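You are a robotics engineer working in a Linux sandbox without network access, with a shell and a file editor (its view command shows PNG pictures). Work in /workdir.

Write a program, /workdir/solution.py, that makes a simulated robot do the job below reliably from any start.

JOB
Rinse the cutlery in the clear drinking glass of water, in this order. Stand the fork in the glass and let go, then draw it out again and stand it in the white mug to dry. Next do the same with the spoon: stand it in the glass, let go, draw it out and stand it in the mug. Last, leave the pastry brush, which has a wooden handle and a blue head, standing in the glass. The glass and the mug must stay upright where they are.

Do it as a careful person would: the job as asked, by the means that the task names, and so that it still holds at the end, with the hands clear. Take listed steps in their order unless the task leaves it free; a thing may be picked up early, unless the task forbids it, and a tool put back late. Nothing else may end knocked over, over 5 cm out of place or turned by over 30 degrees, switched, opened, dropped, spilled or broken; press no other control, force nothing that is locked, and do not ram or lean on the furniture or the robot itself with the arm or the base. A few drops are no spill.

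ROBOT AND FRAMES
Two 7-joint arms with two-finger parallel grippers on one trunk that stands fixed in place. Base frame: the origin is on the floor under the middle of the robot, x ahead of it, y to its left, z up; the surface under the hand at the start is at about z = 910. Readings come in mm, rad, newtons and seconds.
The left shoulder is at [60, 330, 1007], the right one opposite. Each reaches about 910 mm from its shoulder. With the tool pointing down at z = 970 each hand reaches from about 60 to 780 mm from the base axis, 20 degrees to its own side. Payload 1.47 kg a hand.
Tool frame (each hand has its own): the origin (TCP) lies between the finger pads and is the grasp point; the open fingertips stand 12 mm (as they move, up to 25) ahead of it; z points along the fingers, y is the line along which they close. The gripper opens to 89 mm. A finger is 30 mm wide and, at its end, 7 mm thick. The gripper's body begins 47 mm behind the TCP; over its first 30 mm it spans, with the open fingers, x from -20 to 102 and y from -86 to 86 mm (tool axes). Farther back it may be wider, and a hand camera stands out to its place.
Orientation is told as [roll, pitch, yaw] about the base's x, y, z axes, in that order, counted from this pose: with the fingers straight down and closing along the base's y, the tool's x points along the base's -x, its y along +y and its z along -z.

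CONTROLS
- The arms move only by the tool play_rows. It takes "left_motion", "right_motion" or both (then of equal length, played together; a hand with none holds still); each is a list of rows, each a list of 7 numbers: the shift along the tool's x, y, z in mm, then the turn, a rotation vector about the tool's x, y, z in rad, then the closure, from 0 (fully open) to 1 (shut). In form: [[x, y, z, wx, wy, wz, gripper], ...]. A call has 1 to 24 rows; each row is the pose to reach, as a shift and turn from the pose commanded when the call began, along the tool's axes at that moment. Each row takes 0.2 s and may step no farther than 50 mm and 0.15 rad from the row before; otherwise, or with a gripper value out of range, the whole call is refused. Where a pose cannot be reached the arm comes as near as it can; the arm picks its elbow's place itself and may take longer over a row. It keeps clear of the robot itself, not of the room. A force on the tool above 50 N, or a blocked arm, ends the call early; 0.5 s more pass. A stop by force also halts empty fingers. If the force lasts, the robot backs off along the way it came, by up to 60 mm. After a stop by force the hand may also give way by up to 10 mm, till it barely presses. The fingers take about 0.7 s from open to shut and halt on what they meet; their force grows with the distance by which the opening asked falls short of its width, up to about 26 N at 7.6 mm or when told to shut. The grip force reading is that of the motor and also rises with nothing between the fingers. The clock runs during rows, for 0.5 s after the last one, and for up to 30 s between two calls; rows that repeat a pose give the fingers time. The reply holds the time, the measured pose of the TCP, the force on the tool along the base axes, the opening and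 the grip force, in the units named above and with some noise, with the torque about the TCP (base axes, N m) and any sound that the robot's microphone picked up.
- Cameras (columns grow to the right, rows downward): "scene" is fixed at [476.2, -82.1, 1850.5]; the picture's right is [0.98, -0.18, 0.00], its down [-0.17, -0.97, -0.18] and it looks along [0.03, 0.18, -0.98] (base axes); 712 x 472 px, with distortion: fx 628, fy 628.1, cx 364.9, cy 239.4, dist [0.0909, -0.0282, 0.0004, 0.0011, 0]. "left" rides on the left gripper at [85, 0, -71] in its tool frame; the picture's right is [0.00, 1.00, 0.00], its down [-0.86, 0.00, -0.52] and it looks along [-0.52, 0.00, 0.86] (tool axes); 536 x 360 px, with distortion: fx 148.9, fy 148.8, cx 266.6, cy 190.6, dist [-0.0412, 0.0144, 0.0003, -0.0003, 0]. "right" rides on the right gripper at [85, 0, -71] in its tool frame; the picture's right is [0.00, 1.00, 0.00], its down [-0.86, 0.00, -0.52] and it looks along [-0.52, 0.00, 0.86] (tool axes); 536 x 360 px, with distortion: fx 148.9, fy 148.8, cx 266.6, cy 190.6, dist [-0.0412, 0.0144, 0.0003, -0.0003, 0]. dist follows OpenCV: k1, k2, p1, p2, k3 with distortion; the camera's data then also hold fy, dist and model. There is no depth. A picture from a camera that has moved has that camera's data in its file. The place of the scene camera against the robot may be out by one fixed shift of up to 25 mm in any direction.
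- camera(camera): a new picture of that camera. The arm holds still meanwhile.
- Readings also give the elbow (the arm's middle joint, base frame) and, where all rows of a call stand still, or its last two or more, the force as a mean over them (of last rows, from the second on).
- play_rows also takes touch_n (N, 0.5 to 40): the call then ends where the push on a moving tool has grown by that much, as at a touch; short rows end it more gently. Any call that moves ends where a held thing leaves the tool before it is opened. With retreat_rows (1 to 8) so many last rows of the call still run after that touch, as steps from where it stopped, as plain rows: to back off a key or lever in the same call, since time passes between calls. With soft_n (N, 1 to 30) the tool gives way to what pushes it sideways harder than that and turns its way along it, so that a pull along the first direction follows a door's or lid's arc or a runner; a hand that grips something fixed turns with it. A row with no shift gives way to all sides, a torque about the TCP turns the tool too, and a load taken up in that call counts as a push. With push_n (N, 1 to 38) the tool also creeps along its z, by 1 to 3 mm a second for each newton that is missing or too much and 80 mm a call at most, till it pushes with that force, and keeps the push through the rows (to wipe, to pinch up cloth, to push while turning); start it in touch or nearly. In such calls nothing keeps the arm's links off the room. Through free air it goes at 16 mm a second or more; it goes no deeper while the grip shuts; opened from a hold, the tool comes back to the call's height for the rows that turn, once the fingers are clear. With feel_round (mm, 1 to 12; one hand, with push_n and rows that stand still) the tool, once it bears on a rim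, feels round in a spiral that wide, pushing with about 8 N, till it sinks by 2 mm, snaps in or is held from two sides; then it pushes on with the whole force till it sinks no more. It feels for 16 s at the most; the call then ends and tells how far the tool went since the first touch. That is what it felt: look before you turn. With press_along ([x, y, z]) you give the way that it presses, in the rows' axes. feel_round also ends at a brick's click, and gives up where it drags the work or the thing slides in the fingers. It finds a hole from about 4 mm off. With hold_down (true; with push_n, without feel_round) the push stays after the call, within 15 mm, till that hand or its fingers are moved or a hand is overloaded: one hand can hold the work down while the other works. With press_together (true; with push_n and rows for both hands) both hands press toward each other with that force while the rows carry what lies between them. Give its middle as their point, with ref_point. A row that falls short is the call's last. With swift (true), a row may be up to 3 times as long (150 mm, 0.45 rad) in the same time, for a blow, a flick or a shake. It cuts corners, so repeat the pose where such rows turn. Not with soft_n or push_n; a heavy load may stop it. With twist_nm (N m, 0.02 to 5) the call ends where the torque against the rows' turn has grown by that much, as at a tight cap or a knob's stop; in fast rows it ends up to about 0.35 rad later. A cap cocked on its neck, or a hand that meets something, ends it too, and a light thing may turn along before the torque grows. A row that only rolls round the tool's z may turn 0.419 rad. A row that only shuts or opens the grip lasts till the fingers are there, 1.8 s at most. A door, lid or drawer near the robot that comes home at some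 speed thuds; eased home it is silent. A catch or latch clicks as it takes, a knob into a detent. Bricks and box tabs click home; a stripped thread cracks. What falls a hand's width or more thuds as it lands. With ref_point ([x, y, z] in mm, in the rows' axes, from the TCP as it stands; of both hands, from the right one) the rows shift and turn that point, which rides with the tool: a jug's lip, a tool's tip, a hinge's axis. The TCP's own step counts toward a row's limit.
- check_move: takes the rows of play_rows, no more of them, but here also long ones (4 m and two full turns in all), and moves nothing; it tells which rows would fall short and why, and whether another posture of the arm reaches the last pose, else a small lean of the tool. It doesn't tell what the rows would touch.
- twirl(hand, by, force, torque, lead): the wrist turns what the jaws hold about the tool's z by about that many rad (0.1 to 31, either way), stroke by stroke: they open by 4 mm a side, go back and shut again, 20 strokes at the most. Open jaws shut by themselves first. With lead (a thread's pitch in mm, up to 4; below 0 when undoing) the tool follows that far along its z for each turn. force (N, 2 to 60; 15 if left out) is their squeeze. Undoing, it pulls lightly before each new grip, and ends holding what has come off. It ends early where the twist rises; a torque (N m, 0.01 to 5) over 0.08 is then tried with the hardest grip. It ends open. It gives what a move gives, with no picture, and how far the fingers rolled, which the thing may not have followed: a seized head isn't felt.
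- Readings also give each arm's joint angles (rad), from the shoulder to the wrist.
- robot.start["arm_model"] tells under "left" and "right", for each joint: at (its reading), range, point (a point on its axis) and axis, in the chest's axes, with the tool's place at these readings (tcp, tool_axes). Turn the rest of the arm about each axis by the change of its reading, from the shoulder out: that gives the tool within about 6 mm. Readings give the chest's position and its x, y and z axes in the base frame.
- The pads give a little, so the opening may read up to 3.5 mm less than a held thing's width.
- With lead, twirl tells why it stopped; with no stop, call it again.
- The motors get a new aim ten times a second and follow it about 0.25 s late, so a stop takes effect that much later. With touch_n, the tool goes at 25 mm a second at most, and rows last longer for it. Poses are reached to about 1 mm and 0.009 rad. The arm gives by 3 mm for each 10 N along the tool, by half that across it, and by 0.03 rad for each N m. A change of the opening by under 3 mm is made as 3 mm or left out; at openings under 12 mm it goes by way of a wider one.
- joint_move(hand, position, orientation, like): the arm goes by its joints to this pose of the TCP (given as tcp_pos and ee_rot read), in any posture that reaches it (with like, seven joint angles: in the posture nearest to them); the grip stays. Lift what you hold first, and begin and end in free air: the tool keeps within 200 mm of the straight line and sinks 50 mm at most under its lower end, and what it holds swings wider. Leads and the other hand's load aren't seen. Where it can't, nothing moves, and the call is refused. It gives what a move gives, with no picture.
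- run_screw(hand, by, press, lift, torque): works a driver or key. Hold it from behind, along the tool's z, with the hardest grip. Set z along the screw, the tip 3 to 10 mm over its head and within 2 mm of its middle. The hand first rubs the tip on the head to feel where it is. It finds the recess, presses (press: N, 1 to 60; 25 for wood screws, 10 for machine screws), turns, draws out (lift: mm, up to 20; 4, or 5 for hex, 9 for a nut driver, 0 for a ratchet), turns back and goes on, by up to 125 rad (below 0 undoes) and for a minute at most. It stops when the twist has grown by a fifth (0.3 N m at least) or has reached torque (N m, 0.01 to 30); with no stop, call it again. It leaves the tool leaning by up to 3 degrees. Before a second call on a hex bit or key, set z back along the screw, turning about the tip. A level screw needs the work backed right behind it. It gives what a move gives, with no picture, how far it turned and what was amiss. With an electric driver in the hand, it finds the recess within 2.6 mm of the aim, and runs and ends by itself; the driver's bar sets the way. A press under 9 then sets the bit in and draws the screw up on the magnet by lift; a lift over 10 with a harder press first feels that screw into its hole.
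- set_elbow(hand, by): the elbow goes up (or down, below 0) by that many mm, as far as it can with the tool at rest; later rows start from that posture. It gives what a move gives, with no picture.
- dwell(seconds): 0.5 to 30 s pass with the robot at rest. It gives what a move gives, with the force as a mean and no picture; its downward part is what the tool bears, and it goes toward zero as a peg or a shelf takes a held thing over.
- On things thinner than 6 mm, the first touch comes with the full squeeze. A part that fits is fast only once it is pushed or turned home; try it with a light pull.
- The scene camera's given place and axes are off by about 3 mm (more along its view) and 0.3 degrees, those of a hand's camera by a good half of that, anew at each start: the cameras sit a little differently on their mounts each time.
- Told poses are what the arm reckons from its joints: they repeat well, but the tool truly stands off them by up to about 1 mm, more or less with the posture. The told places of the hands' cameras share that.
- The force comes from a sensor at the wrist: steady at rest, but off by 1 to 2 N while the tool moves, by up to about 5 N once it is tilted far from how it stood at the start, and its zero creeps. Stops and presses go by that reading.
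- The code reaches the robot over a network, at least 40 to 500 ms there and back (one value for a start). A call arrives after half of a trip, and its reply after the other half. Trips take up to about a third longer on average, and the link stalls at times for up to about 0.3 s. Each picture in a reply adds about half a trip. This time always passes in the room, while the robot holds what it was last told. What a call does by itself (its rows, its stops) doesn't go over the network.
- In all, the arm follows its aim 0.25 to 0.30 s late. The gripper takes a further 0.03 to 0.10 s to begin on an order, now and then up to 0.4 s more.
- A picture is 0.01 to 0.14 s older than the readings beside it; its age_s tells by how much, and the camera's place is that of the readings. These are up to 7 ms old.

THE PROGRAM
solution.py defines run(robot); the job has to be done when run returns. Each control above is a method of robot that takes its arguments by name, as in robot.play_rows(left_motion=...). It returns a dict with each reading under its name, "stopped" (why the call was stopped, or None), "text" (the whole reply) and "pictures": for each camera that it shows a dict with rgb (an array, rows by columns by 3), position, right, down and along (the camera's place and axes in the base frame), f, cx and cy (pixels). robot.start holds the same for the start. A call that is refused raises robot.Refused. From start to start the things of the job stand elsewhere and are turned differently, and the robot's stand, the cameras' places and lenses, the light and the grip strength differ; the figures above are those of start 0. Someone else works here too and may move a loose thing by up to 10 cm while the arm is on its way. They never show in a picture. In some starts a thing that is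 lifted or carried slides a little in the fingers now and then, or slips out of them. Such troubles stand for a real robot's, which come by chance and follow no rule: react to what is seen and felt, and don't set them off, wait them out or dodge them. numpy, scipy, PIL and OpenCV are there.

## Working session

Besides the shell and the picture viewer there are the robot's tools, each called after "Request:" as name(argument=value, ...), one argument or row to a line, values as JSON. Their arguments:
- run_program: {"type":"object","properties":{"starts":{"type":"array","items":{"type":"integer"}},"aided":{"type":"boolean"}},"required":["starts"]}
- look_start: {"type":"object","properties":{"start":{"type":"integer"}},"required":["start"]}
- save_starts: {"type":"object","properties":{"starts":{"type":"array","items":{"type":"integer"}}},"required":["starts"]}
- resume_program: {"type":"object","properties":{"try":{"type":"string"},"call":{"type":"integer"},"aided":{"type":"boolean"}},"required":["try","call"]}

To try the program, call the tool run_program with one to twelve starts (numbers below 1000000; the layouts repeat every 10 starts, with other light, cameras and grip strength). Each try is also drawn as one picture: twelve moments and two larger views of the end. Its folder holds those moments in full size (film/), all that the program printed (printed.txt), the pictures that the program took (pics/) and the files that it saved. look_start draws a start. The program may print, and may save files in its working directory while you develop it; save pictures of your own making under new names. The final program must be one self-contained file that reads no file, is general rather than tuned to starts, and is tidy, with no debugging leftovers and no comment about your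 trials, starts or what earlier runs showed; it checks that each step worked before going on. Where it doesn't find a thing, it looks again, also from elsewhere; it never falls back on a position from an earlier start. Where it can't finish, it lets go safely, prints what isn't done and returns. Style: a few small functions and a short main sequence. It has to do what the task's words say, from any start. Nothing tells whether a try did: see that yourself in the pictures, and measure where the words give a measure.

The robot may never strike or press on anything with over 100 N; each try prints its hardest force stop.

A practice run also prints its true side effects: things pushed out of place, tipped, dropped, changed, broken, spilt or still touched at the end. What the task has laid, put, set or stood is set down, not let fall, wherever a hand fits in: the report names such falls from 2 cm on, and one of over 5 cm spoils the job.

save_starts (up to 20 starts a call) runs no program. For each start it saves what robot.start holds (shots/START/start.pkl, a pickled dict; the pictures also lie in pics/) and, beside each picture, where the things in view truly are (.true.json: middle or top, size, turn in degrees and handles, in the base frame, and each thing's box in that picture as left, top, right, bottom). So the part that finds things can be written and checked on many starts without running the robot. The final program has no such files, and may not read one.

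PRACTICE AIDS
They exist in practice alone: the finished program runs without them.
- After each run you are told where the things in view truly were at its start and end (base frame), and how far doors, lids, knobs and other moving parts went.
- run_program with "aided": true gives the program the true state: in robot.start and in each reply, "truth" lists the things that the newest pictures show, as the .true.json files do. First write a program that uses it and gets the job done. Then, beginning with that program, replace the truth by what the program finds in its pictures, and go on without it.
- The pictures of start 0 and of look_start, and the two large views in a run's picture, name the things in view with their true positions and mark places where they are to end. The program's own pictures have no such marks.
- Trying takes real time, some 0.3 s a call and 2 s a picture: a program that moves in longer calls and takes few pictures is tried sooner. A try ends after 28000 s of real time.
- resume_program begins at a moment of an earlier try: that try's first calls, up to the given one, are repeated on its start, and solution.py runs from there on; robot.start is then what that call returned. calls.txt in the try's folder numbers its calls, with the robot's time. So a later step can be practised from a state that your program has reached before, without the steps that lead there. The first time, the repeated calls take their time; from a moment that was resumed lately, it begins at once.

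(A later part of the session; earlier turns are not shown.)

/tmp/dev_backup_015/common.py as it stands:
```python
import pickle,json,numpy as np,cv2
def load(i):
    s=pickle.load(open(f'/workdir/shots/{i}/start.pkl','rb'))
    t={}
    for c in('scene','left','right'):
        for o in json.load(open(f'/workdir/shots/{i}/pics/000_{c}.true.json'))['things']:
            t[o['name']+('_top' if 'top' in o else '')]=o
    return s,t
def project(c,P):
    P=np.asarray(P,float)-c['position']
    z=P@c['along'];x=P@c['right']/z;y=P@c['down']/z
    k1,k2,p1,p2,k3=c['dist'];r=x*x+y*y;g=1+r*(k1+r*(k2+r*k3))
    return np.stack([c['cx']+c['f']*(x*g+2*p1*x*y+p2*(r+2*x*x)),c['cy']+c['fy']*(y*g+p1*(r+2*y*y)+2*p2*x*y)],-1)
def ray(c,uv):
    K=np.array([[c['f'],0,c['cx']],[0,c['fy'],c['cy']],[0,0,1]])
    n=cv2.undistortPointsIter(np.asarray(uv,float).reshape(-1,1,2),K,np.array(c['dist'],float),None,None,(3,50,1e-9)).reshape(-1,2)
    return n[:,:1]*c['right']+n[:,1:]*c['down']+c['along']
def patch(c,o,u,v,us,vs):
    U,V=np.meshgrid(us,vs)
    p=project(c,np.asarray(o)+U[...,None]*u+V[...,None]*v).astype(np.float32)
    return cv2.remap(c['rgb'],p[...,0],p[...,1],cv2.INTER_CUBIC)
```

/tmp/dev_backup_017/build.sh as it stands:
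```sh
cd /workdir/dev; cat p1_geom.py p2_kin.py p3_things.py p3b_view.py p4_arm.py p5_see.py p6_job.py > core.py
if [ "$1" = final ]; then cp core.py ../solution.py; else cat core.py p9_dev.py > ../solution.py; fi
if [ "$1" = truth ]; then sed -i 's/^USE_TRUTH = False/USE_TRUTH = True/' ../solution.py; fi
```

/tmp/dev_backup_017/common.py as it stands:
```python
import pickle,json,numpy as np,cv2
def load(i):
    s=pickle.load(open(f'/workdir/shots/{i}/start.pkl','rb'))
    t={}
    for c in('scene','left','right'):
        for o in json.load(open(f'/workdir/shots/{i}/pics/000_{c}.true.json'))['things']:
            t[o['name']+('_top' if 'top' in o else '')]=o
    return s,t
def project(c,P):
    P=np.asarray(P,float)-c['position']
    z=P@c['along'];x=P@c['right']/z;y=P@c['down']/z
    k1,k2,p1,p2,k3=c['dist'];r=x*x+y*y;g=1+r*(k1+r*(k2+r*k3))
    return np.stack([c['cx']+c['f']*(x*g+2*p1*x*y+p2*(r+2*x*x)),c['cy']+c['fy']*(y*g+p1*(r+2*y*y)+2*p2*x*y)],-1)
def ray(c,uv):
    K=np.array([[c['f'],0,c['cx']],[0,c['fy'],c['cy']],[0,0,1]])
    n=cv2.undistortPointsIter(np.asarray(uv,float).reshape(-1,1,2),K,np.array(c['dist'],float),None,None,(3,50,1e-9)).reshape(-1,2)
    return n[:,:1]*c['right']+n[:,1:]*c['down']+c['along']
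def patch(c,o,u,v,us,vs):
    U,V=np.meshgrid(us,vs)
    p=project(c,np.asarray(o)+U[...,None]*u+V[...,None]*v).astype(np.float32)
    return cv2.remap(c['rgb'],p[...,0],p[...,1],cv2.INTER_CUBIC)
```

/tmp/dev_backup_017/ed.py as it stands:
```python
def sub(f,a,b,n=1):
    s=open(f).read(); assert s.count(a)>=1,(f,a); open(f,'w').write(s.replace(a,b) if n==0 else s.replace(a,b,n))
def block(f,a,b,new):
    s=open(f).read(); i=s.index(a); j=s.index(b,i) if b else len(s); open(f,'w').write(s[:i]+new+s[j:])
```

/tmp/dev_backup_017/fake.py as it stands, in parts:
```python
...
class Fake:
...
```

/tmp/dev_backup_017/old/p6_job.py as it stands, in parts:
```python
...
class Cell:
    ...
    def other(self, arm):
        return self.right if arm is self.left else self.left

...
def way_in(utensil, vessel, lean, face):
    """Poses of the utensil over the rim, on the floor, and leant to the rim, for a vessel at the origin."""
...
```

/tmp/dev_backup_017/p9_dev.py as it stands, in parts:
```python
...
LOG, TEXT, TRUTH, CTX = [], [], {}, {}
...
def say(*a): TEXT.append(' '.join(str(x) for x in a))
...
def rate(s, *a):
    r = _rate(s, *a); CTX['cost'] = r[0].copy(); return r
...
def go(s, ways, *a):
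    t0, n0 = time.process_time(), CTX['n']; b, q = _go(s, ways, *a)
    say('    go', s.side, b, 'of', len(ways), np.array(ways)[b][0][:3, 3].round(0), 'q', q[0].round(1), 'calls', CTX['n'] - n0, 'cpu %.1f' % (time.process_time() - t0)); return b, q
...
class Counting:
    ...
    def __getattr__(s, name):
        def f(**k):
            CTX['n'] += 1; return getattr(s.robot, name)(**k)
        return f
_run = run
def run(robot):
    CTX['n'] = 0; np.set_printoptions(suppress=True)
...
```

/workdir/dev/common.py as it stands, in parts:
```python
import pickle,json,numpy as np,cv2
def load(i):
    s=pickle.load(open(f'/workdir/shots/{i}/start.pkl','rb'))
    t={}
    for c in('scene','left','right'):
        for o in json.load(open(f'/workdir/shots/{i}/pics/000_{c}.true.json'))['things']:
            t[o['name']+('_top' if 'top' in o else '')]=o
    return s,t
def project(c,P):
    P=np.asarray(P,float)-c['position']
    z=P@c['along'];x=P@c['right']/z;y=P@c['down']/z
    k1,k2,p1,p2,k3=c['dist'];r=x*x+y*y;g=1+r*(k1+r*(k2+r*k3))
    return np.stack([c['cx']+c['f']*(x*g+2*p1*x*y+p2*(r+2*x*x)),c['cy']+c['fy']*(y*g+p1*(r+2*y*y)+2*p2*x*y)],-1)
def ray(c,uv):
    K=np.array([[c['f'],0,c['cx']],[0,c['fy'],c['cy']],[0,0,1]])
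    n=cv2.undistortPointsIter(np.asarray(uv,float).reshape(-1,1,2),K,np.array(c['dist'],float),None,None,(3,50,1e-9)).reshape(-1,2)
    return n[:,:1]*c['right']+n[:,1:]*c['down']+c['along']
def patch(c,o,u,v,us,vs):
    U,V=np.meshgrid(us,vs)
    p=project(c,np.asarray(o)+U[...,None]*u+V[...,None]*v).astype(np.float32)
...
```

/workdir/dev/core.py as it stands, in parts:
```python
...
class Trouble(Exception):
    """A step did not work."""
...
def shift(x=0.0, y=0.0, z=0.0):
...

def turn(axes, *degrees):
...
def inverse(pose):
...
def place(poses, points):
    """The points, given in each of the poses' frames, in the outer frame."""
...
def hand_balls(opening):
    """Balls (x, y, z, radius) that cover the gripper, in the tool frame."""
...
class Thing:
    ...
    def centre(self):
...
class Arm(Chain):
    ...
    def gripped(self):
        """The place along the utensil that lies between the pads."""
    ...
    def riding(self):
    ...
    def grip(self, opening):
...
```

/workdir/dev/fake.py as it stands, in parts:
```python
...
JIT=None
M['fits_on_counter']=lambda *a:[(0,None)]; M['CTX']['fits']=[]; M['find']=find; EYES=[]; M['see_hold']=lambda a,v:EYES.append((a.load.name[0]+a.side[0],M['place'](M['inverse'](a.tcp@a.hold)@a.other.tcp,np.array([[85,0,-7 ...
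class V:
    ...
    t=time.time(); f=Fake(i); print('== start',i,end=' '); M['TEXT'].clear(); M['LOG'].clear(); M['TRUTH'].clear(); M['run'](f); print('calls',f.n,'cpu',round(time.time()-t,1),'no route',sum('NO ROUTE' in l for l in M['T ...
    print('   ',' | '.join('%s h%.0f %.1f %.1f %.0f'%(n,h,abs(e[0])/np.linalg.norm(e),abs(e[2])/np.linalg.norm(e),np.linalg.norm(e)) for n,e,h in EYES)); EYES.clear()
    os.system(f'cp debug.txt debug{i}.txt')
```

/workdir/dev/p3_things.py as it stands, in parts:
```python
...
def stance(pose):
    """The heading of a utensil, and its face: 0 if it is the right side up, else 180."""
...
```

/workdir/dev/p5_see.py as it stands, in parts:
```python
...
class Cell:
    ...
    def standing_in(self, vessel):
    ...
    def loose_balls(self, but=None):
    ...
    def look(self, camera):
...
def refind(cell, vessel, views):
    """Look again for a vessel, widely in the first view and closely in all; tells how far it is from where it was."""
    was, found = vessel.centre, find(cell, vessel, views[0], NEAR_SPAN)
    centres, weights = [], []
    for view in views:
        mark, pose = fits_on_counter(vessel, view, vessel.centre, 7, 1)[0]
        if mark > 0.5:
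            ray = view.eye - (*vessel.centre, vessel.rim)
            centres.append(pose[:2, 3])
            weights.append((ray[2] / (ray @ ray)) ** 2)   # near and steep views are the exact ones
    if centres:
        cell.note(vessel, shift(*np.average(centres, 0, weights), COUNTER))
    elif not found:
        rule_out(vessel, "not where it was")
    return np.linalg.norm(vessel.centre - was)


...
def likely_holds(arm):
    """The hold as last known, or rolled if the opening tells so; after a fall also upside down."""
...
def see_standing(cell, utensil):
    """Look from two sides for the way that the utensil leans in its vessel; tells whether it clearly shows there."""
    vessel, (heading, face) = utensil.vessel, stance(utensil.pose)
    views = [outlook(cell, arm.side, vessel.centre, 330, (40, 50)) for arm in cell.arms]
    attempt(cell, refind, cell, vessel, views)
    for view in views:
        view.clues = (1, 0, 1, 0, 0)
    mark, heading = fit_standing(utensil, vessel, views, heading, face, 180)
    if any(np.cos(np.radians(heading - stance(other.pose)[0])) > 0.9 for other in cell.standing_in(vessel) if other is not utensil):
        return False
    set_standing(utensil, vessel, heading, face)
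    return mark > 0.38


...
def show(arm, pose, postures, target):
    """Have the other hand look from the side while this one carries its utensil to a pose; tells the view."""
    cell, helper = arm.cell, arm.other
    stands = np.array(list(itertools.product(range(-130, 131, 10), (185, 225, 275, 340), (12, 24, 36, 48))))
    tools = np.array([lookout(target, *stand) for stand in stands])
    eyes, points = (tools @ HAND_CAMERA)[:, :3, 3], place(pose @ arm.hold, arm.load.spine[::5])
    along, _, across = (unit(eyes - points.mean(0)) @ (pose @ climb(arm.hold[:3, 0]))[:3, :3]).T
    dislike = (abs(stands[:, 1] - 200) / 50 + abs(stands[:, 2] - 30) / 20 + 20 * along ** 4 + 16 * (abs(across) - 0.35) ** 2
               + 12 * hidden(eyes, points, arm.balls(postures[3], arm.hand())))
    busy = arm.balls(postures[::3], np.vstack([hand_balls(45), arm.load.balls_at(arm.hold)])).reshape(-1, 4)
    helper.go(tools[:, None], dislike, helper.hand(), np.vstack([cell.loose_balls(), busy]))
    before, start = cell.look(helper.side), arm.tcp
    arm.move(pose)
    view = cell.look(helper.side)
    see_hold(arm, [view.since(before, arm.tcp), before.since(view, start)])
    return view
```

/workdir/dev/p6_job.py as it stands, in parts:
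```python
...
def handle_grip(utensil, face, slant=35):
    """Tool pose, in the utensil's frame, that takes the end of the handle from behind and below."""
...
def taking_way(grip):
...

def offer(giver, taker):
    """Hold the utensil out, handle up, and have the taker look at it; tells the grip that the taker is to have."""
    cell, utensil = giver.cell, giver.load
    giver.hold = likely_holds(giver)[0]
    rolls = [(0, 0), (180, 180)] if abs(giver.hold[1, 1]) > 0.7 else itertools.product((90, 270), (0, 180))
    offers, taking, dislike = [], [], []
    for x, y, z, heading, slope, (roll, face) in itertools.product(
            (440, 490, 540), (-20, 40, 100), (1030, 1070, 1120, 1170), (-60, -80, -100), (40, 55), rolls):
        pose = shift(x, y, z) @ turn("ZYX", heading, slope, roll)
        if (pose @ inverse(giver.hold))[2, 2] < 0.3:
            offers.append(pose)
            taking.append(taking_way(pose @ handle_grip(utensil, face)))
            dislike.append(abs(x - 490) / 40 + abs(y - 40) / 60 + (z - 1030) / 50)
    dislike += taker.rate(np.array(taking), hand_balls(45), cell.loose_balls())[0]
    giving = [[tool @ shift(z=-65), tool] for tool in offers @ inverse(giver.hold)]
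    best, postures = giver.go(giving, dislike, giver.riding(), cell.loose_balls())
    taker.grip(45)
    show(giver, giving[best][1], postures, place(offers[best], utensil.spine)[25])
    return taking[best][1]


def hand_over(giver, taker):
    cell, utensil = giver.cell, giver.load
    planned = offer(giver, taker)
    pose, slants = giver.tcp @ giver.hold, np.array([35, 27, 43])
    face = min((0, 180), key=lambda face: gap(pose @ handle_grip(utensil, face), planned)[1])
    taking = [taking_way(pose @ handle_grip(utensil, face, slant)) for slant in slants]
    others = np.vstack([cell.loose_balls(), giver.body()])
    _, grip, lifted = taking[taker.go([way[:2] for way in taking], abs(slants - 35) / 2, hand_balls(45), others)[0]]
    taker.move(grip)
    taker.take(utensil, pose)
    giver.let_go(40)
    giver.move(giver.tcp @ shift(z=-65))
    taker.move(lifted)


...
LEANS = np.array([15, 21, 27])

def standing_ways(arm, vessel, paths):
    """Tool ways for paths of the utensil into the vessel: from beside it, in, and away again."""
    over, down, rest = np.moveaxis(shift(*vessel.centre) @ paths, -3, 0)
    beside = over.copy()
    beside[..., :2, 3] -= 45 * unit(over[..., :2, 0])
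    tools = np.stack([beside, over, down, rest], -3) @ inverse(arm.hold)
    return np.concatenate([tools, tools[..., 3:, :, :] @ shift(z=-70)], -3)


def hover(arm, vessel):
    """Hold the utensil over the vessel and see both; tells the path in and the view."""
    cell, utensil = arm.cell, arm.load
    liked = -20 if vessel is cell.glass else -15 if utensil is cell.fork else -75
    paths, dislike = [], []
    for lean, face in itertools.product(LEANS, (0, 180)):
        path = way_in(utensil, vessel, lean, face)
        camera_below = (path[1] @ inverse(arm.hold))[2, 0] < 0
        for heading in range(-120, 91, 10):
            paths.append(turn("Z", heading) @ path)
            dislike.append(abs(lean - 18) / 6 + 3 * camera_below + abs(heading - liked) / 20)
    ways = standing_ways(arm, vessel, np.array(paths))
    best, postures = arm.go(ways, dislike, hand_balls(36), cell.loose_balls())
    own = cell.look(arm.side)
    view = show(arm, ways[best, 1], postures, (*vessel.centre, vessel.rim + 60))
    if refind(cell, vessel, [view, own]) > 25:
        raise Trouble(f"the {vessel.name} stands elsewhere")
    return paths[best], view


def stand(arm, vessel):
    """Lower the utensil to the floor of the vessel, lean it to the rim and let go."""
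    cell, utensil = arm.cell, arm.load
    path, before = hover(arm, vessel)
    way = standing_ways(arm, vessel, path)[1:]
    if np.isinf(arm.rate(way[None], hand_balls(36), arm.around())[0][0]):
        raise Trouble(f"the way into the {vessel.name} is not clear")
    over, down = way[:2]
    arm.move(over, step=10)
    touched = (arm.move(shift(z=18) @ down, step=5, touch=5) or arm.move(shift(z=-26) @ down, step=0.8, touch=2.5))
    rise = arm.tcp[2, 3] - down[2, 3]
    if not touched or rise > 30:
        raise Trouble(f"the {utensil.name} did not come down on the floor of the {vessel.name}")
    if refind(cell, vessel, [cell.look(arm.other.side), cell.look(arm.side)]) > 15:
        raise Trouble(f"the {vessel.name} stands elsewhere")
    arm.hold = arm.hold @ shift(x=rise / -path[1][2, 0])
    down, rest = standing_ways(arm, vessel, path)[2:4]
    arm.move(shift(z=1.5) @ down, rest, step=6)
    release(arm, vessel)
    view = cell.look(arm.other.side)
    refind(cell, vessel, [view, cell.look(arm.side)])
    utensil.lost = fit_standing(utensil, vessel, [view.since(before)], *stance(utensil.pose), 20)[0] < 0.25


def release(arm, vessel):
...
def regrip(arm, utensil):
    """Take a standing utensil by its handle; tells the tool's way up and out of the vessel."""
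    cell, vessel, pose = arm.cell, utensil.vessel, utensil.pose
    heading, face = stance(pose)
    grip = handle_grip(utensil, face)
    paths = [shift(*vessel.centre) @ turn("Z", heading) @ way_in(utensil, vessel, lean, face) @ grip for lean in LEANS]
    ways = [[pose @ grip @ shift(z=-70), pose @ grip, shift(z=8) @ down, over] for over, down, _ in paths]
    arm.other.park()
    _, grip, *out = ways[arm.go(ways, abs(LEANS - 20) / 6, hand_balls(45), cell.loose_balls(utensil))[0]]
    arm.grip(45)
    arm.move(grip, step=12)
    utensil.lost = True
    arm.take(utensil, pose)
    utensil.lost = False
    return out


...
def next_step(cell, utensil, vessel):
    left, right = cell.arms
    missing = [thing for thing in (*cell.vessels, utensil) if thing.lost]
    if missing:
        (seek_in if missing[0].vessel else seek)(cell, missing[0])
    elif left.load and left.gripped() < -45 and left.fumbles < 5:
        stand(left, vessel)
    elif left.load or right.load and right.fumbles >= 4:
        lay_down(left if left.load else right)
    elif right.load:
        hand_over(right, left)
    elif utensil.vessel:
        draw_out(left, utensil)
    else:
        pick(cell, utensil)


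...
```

```bash
cd /workdir/dev; python3 - <<'E'
from ed import *
block('p6_job.py','def offer(','def hand_over','''def offer(giver, taker):
    """Hold the utensil out, handle up, and have the taker look at it; tells the grip that the taker is to have."""
    cell, utensil = giver.cell, giver.load
    giver.hold = likely_holds(giver)[0]
    rolls = [(0, 0), (180, 180)] if abs(giver.hold[1, 1]) > 0.7 else itertools.product((90, 270), (0, 180))
    offers = []
    for x, y, z, heading, slope, (roll, face) in itertools.product(
            (440, 490, 540), (-20, 40, 100), (1030, 1070, 1120, 1170), (-60, -80, -100), (40, 55, 15), rolls):
        pose = shift(x, y, z) @ turn("ZYX", heading, slope, roll)
        tool = pose @ inverse(giver.hold)
        dislike = abs(x - 490) / 40 + abs(y - 40) / 60 + (z - 1030) / 50 + 4 * (slope < 30) + 12 * max(tool[2, 2] + 0.2, 0)
        offers.append((dislike, [tool @ shift(z=-65), tool], taking_way(pose @ handle_grip(utensil, face))))
    dislike, giving, taking = map(np.array, zip(*sorted(offers, key=lambda offer: offer[0])[:250]))
    dislike += taker.rate(taking, hand_balls(45), cell.loose_balls())[0]
    best, postures = giver.go(giving, dislike, giver.riding(), cell.loose_balls())
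    taker.grip(45)
    show(giver, giving[best, 1], postures, place(giving[best, 1] @ giver.hold, utensil.spine)[25])
    return taking[best, 1]


''')
block('p6_job.py','def standing_ways','def stand(','''def standing_ways(arm, vessel, paths):
    """Tool ways for paths of the utensil into the vessel, and away again."""
    tools = shift(*vessel.centre) @ paths @ inverse(arm.hold)
    return np.concatenate([tools, tools[..., -1:, :, :] @ shift(z=-70)], -3)


def hover(arm, vessel):
    """Hold the utensil over the vessel, or short of one that is far off, and see both; tells the path in and the view."""
    cell, utensil = arm.cell, arm.load
    liked = -20 if vessel is cell.glass else -15 if utensil is cell.fork else -75
    paths, dislike = [], []
    for lean, face in itertools.product(LEANS, (0, 180)):
        path = way_in(utensil, vessel, lean, face)
        camera_below = (path[1] @ inverse(arm.hold))[2, 0] < 0
        for heading, short in itertools.product(range(-120, 91, 10), (0, 110)):
            paths.append(turn("Z", heading) @ [shift(-short - 45) @ path[0], shift(-short) @ path[0], *path])
            no_side_view = vessel is cell.mug and vessel.centre[0] - short > 700 and abs(heading) < 50
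            dislike.append(abs(lean - 18) / 6 + 3 * camera_below + abs(heading - liked) / 20 + short / 40 + 8 * no_side_view)
    ways = standing_ways(arm, vessel, np.array(paths))
    best, postures = arm.go(ways, dislike, hand_balls(36), cell.loose_balls())
    own = cell.look(arm.side)
    head = place(ways[best, 1] @ arm.hold, utensil.spine)[-8]
    view = show(arm, ways[best, 1], postures, (*head[:2], vessel.rim + 60))
    if refind(cell, vessel, [view, own]) > 25:
        raise Trouble(f"the {vessel.name} stands elsewhere")
    return paths[best][2:], view


''')
sub('p6_job.py','way = standing_ways(arm, vessel, path)[1:]','way = standing_ways(arm, vessel, path)')
sub('p6_job.py','standing_ways(arm, vessel, path)[2:4]','standing_ways(arm, vessel, path)[1:3]')
sub('p6_job.py','cell.look(arm.side)]) > 15:','cell.look(arm.side)]) > 10:')
sub('p6_job.py','''    release(arm, vessel)
    view = cell''','''    utensil.lost = True
    release(arm, vessel)
    view = cell''')
sub('p6_job.py','''right.load and right.fumbles >= 4:''','''right.load and (right.gripped() < -28 or right.fumbles >= 4):''')
sub('p5_see.py','''        if mark > 0.5:
''','''        if mark > 0.42:
''')
sub('p5_see.py','''weights.append((ray[2] / (ray @ ray)) ** 2) ''','''weights.append((mark - 0.35) * (ray[2] / (ray @ ray)) ** 2) ''')
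sub('p5_see.py','''16 * (abs(across) - 0.35) ** 2
''','''16 * (abs(across) - 0.35) ** 2 + 10 * across ** 8
''')
sub('p9_dev.py','''            CTX['n'] += 1; return getattr(s.robot, name)(**k)
''','''            CTX['n'] += 1
            try: return getattr(s.robot, name)(**k)
            except s.Refused as e: say('    REFUSED', str(e)[:300]); raise
''')
E
sh build.sh; OMP_NUM_THREADS=1 python3 fake.py 0 1 2 3 4 5 6 7 8 9 2>&1
```

```text
== start 0 calls 288 cpu 14.1 no route 1
    fr h-100 0.4 0.5 195 | fl h-50 0.1 0.5 184 | fl h-50 0.3 0.2 155 | sr h-80 0.4 0.5 197 | sl h-50 0.2 0.3 163 | sl h-50 0.3 0.2 197 | pr h-100 0.3 0.7 185 | pl h-40 0.1 0.4 164
== start 1 calls 285 cpu 15.4 no route 0
    fr h-100 0.3 0.6 195 | fl h-60 0.0 0.4 179 | fl h-10 0.2 0.3 156 | sr h-100 0.3 0.6 196 | sl h-60 0.1 0.5 169 | sl h-80 0.3 0.2 193 | pr h-100 0.1 0.8 182 | pl h-50 0.2 0.3 158
== start 2 calls 290 cpu 14.6 no route 0
    fr h-80 0.4 0.5 195 | fl h-50 0.0 0.2 173 | fl h-10 0.3 0.3 194 | sr h-100 0.3 0.6 196 | sl h-50 0.2 0.2 155 | sl h-80 0.2 0.5 211 | pr h-100 0.3 0.7 185 | pl h-40 0.4 0.5 187
== start 3 calls 308 cpu 16.0 no route 0
    fr h-100 0.3 0.6 195 | fl h-40 0.4 0.1 190 | fl h-10 0.2 0.3 156 | sr h-80 0.3 0.6 188 | sl h-40 0.5 0.5 227 | sl h-80 0.2 0.4 206 | pr h-100 0.5 0.6 189 | pl h-40 0.4 0.1 141
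== start 4 calls 295 cpu 14.5 no route 0
    fr h-100 0.5 0.5 196 | fl h-50 0.2 0.3 162 | fl h-10 0.2 0.3 156 | sr h-100 0.7 0.3 232 | sl h-50 0.2 0.2 155 | sl h-80 0.3 0.2 193 | pr h-100 0.5 0.6 189 | pl h-40 0.3 0.5 187
== start 5 calls 319 cpu 16.3 no route 2
    fr h-80 0.1 0.3 189 | fl h-50 0.3 0.2 193 | fl h0 0.4 0.3 306 | sr h-100 0.3 0.6 196 | sl h-60 0.3 0.2 197 | sl h-70 0.2 0.4 207 | pr h-100 0.3 0.7 185 | pl h10 0.3 0.5 308
== start 6 calls 303 cpu 14.2 no route 1
    fr h-80 0.4 0.5 195 | fl h-30 0.3 0.2 193 | fl h-50 0.3 0.3 194 | sr h-80 0.4 0.5 197 | sl h-30 0.5 0.3 233 | sl h-0 0.4 0.4 187 | pr h-100 0.3 0.7 185 | pl h-30 0.3 0.4 147
== start 7 calls 327 cpu 18.0 no route 4
    fr h-100 0.3 0.6 195 | fl h10 0.7 0.4 223 | fl h-50 0.3 0.2 155 | sr h-80 0.4 0.5 197 | sl h-20 0.4 0.4 187 | sl h10 0.6 0.5 291 | pr h-100 0.3 0.7 185 | pl h10 0.5 0.6 222
== start 8 calls 312 cpu 15.1 no route 3
    fr h-100 0.3 0.6 195 | fl h-30 0.3 0.2 193 | fl h-50 0.3 0.2 155 | sr h-100 0.3 0.6 196 | sl h-30 0.4 0.2 240 | sl h10 0.5 0.5 230 | pr h-100 0.3 0.7 185 | pl h-30 0.3 0.4 147
== start 9 calls 288 cpu 13.1 no route 1
    fr h-80 0.4 0.5 195 | fl h-50 0.0 0.2 173 | fl h-50 0.2 0.5 196 | sr h-100 0.3 0.6 196 | sl h-50 0.2 0.3 163 | sl h-50 0.1 0.1 168 | pr h-100 0.3 0.7 185 | pl h-40 0.1 0.4 164
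```

```bash
cd /workdir/dev; python3 - <<'E'
from ed import *
block('p6_job.py','def hover','def stand(','''def heading_dislike(cell, utensil, vessel, heading, short):
    """The fork leaves room in the mug for the spoon; by the kettle, a far mug can be watched only from the front."""
    liked = -20 if vessel is cell.glass else -15 if utensil is cell.fork else -75
    crowded = any(apart(heading, other) < 40 for other in cell.standing_in(vessel))
    unwatched = vessel is cell.mug and vessel.centre[0] - short > 700 and abs(heading) < 65
    return abs(heading - liked) / 20 + short / 100 + 20 * crowded + 8 * unwatched


def hover(arm, vessel):
    """Hold the utensil over the vessel, or short of it, and see both; tells the path in and the view."""
    cell, utensil = arm.cell, arm.load
    paths, dislike = [], []
    for lean, face in itertools.product(LEANS, (0, 180)):
        path = way_in(utensil, vessel, lean, face)
        camera_below = (path[1] @ inverse(arm.hold))[2, 0] < 0
        for heading, short in itertools.product(range(-120, 91, 10), (0, 130)):
            paths.append(turn("Z", heading) @ [shift(-short - 45) @ path[0], shift(-short) @ path[0], *path])
            dislike.append(abs(lean - 18) / 6 + 3 * camera_below + heading_dislike(cell, utensil, vessel, heading, short))
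    ways = standing_ways(arm, vessel, np.array(paths))
    best, postures = arm.go(ways, dislike, hand_balls(36), cell.loose_balls())
    own = cell.look(arm.side)
    head = place(ways[best, 1] @ arm.hold, utensil.spine)[-8]
    view = show(arm, ways[best, 1], postures, (*head[:2], vessel.rim + 60))
    if refind(cell, vessel, [view, own]) > 25:
        raise Trouble(f"the {vessel.name} stands elsewhere")
    return paths[best][2:], view


''')
open('p3_things.py','a').write('''

def apart(heading, utensil):
    """Degrees between a heading and that of a utensil."""
    return abs((heading - stance(utensil.pose)[0] + 180) % 360 - 180)
''')
sub('p5_see.py','np.cos(np.radians(heading - stance(other.pose)[0])) > 0.9 for','apart(heading, other) < 25 for')
E
sed -i "s/M\['stance'\](a.tcp@a.hold)\[0\]))/M['stance'](a.tcp@a.hold)[0]+.001*a.tcp[0,3]))/; s/'%s h%.0f %.1f/'%s h%.2f %.1f/" fake.py; sh build.sh; OMP_NUM_THREADS=1 python3 fake.py 0 1 2 3 4 5 6 7 8 9 2>&1 | sed 's/.r h[^|]*| //g'; for i in 0 1 2 3 4 5 6 7 8 9; do grep "of 264" /tmp/debug$i.txt | awk '{printf "%s ", $3%2} END {print ""}'; done
```

```text
== start 0 calls 291 cpu 13.6 no route 1
    fl h-49.41 0.1 0.5 184 | fl h-49.32 0.1 0.4 182 | sl h-49.41 0.1 0.5 186 | sl h20.62 0.4 0.7 295 | pl h-39.42 0.1 0.4 164
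== start 1 calls 285 cpu 13.6 no route 0
    fl h-59.48 0.0 0.4 179 | fl h-9.49 0.2 0.3 156 | sl h-59.48 0.1 0.5 169 | sl h-79.43 0.3 0.2 193 | pl h-49.48 0.2 0.3 158
== start 2 calls 290 cpu 13.2 no route 0
    fl h-49.37 0.0 0.2 173 | fl h-9.45 0.3 0.3 194 | sl h-49.37 0.2 0.2 155 | sl h-79.40 0.2 0.5 211 | pl h-39.38 0.4 0.5 187
== start 3 calls 308 cpu 14.5 no route 0
    fl h-39.21 0.4 0.1 190 | fl h-9.48 0.2 0.3 156 | sl h-39.20 0.5 0.5 227 | sl h-79.42 0.2 0.4 206 | pl h-39.20 0.4 0.1 141
== start 4 calls 295 cpu 14.5 no route 0
    fl h-49.36 0.2 0.3 162 | fl h-9.49 0.2 0.3 156 | sl h-49.36 0.2 0.2 155 | sl h-79.43 0.3 0.2 193 | pl h-39.37 0.3 0.5 187
== start 5 calls 319 cpu 15.9 no route 2
    fl h-49.30 0.3 0.2 193 | fl h0.55 0.4 0.3 306 | sl h-59.28 0.3 0.2 197 | sl h-69.40 0.2 0.4 207 | pl h10.68 0.3 0.5 308
== start 6 calls 304 cpu 13.1 no route 0
    fl h-29.26 0.3 0.2 193 | fl h-9.49 0.2 0.3 156 | sl h-29.26 0.3 0.2 192 | sl h-79.30 0.3 0.4 204 | pl h-29.25 0.4 0.4 184
== start 7 calls 309 cpu 12.9 no route 0
    fl h10.74 0.7 0.4 223 | fl h-9.43 0.4 0.4 189 | sl h-19.26 0.4 0.4 187 | sl h-59.34 0.3 0.4 204 | pl h10.73 0.5 0.6 222
== start 8 calls 315 cpu 15.8 no route 1
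    fl h-29.26 0.3 0.2 193 | fl h-69.28 0.1 0.1 168 | sl h-29.25 0.4 0.2 240 | sl h0.56 0.4 0.4 235 | pl h-29.25 0.3 0.2 190
== start 9 calls 302 cpu 14.5 no route 0
    fl h-49.41 0.0 0.2 173 | fl h-9.41 0.5 0.5 181 | sl h-49.41 0.2 0.3 163 | sl h-69.23 0.3 0.2 191 | pl h-39.42 0.1 0.4 164
0 1 0 1 0 
0 0 0 0 0 
0 0 0 0 0 
0 0 0 0 0 
0 0 0 0 0 
0 0 0 0 0 
0 1 0 0 0 
0 1 0 1 0 
0 0 0 1 0 
0 1 0 0 0 
```

```bash
cd /workdir/dev; cat > t28.py <<'E'
import fake,sys,os,numpy as np
M=fake.M; go=M['Arm'].go; os.chdir('/tmp'); np.set_printoptions(linewidth=200,precision=1,suppress=True)
def g(s,ways,dis,*a):
    if len(ways)==264:
        c=M['_rate'](s,np.array(ways),*a)[0].reshape(6,22,2).min(0); N.append(1)
        if len(N) in(2,4): print(s.load.name); print(np.minimum(c[3:17].T,99))
    return go(s,ways,dis,*a)
M['Arm'].go=g; print(np.arange(-120,91,10)[3:17]*1.)
for i in map(int,sys.argv[1:]): N=[]; print(i); M['run'](fake.Fake(i))
E
OMP_NUM_THREADS=1 python3 t28.py 0 8 9 7
```

```text
[-90. -80. -70. -60. -50. -40. -30. -20. -10.   0.  10.  20.  30.  40.]
0
fork
[[99.  99.  99.  99.   1.3  2.1  4.5  4.8  3.8  2.5  2.6  3.1 99.  99. ]
 [99.  99.  99.  99.   1.9  2.5  5.5  5.8  4.7  3.2  3.2  3.5 99.  99. ]]
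spoon
[[99.  99.  99.  99.   7.9 99.  99.  99.  12.1  6.3  3.5  3.  99.  99. ]
 [99.  99.  99.  99.   8.1 99.  99.  99.  12.8  6.7  4.1  3.5 99.  99. ]]
8
fork
[[99.   9.   1.3  1.2  1.3  3.5  4.4  4.9  2.7  2.2  3.4 99.  99.  99. ]
 [99.  99.   7.8  1.9  2.   4.2  5.3  5.5  3.1  2.9  4.  99.  99.  99. ]]
spoon
[[99.  99.   7.6 99.  99.  99.  11.8  8.9  4.1  2.7  3.8 99.  99.  99. ]
 [99.  99.   8.7 99.  99.  99.  12.8  9.9  4.4  3.1  4.4 99.  99.  99. ]]
9
fork
[[99.  99.   2.9  1.6  1.6  3.5  5.   5.   3.   2.6 99.  99.  99.  99. ]
 [99.  99.  99.   2.1  2.1  4.4  5.9  5.6  3.6  3.4 99.  99.  99.  99. ]]
spoon
[[99.  99.   3.9  5.   9.8 99.  99.  99.   9.7 99.  99.  99.  99.  99. ]
 [99.  99.  99.   5.5  9.9 99.  99.  99.  10.2 99.  99.  99.  99.  99. ]]
7
fork
[[99.  99.  99.   2.1  2.2  3.3  5.2  5.   2.   1.4  1.3  2.2 99.  99. ]
 [99.  99.  99.   2.8  2.8  4.2  5.9  5.4  2.9  2.   2.   2.7 99.  99. ]]
spoon
[[99.  99.  99.   5.   9.4 99.  99.  99.   9.7 99.  99.  99.  99.  99. ]
 [99.  99.  99.   5.5  9.8 99.  99.  99.  10.5 99.  99.  99.  99.  99. ]]
```

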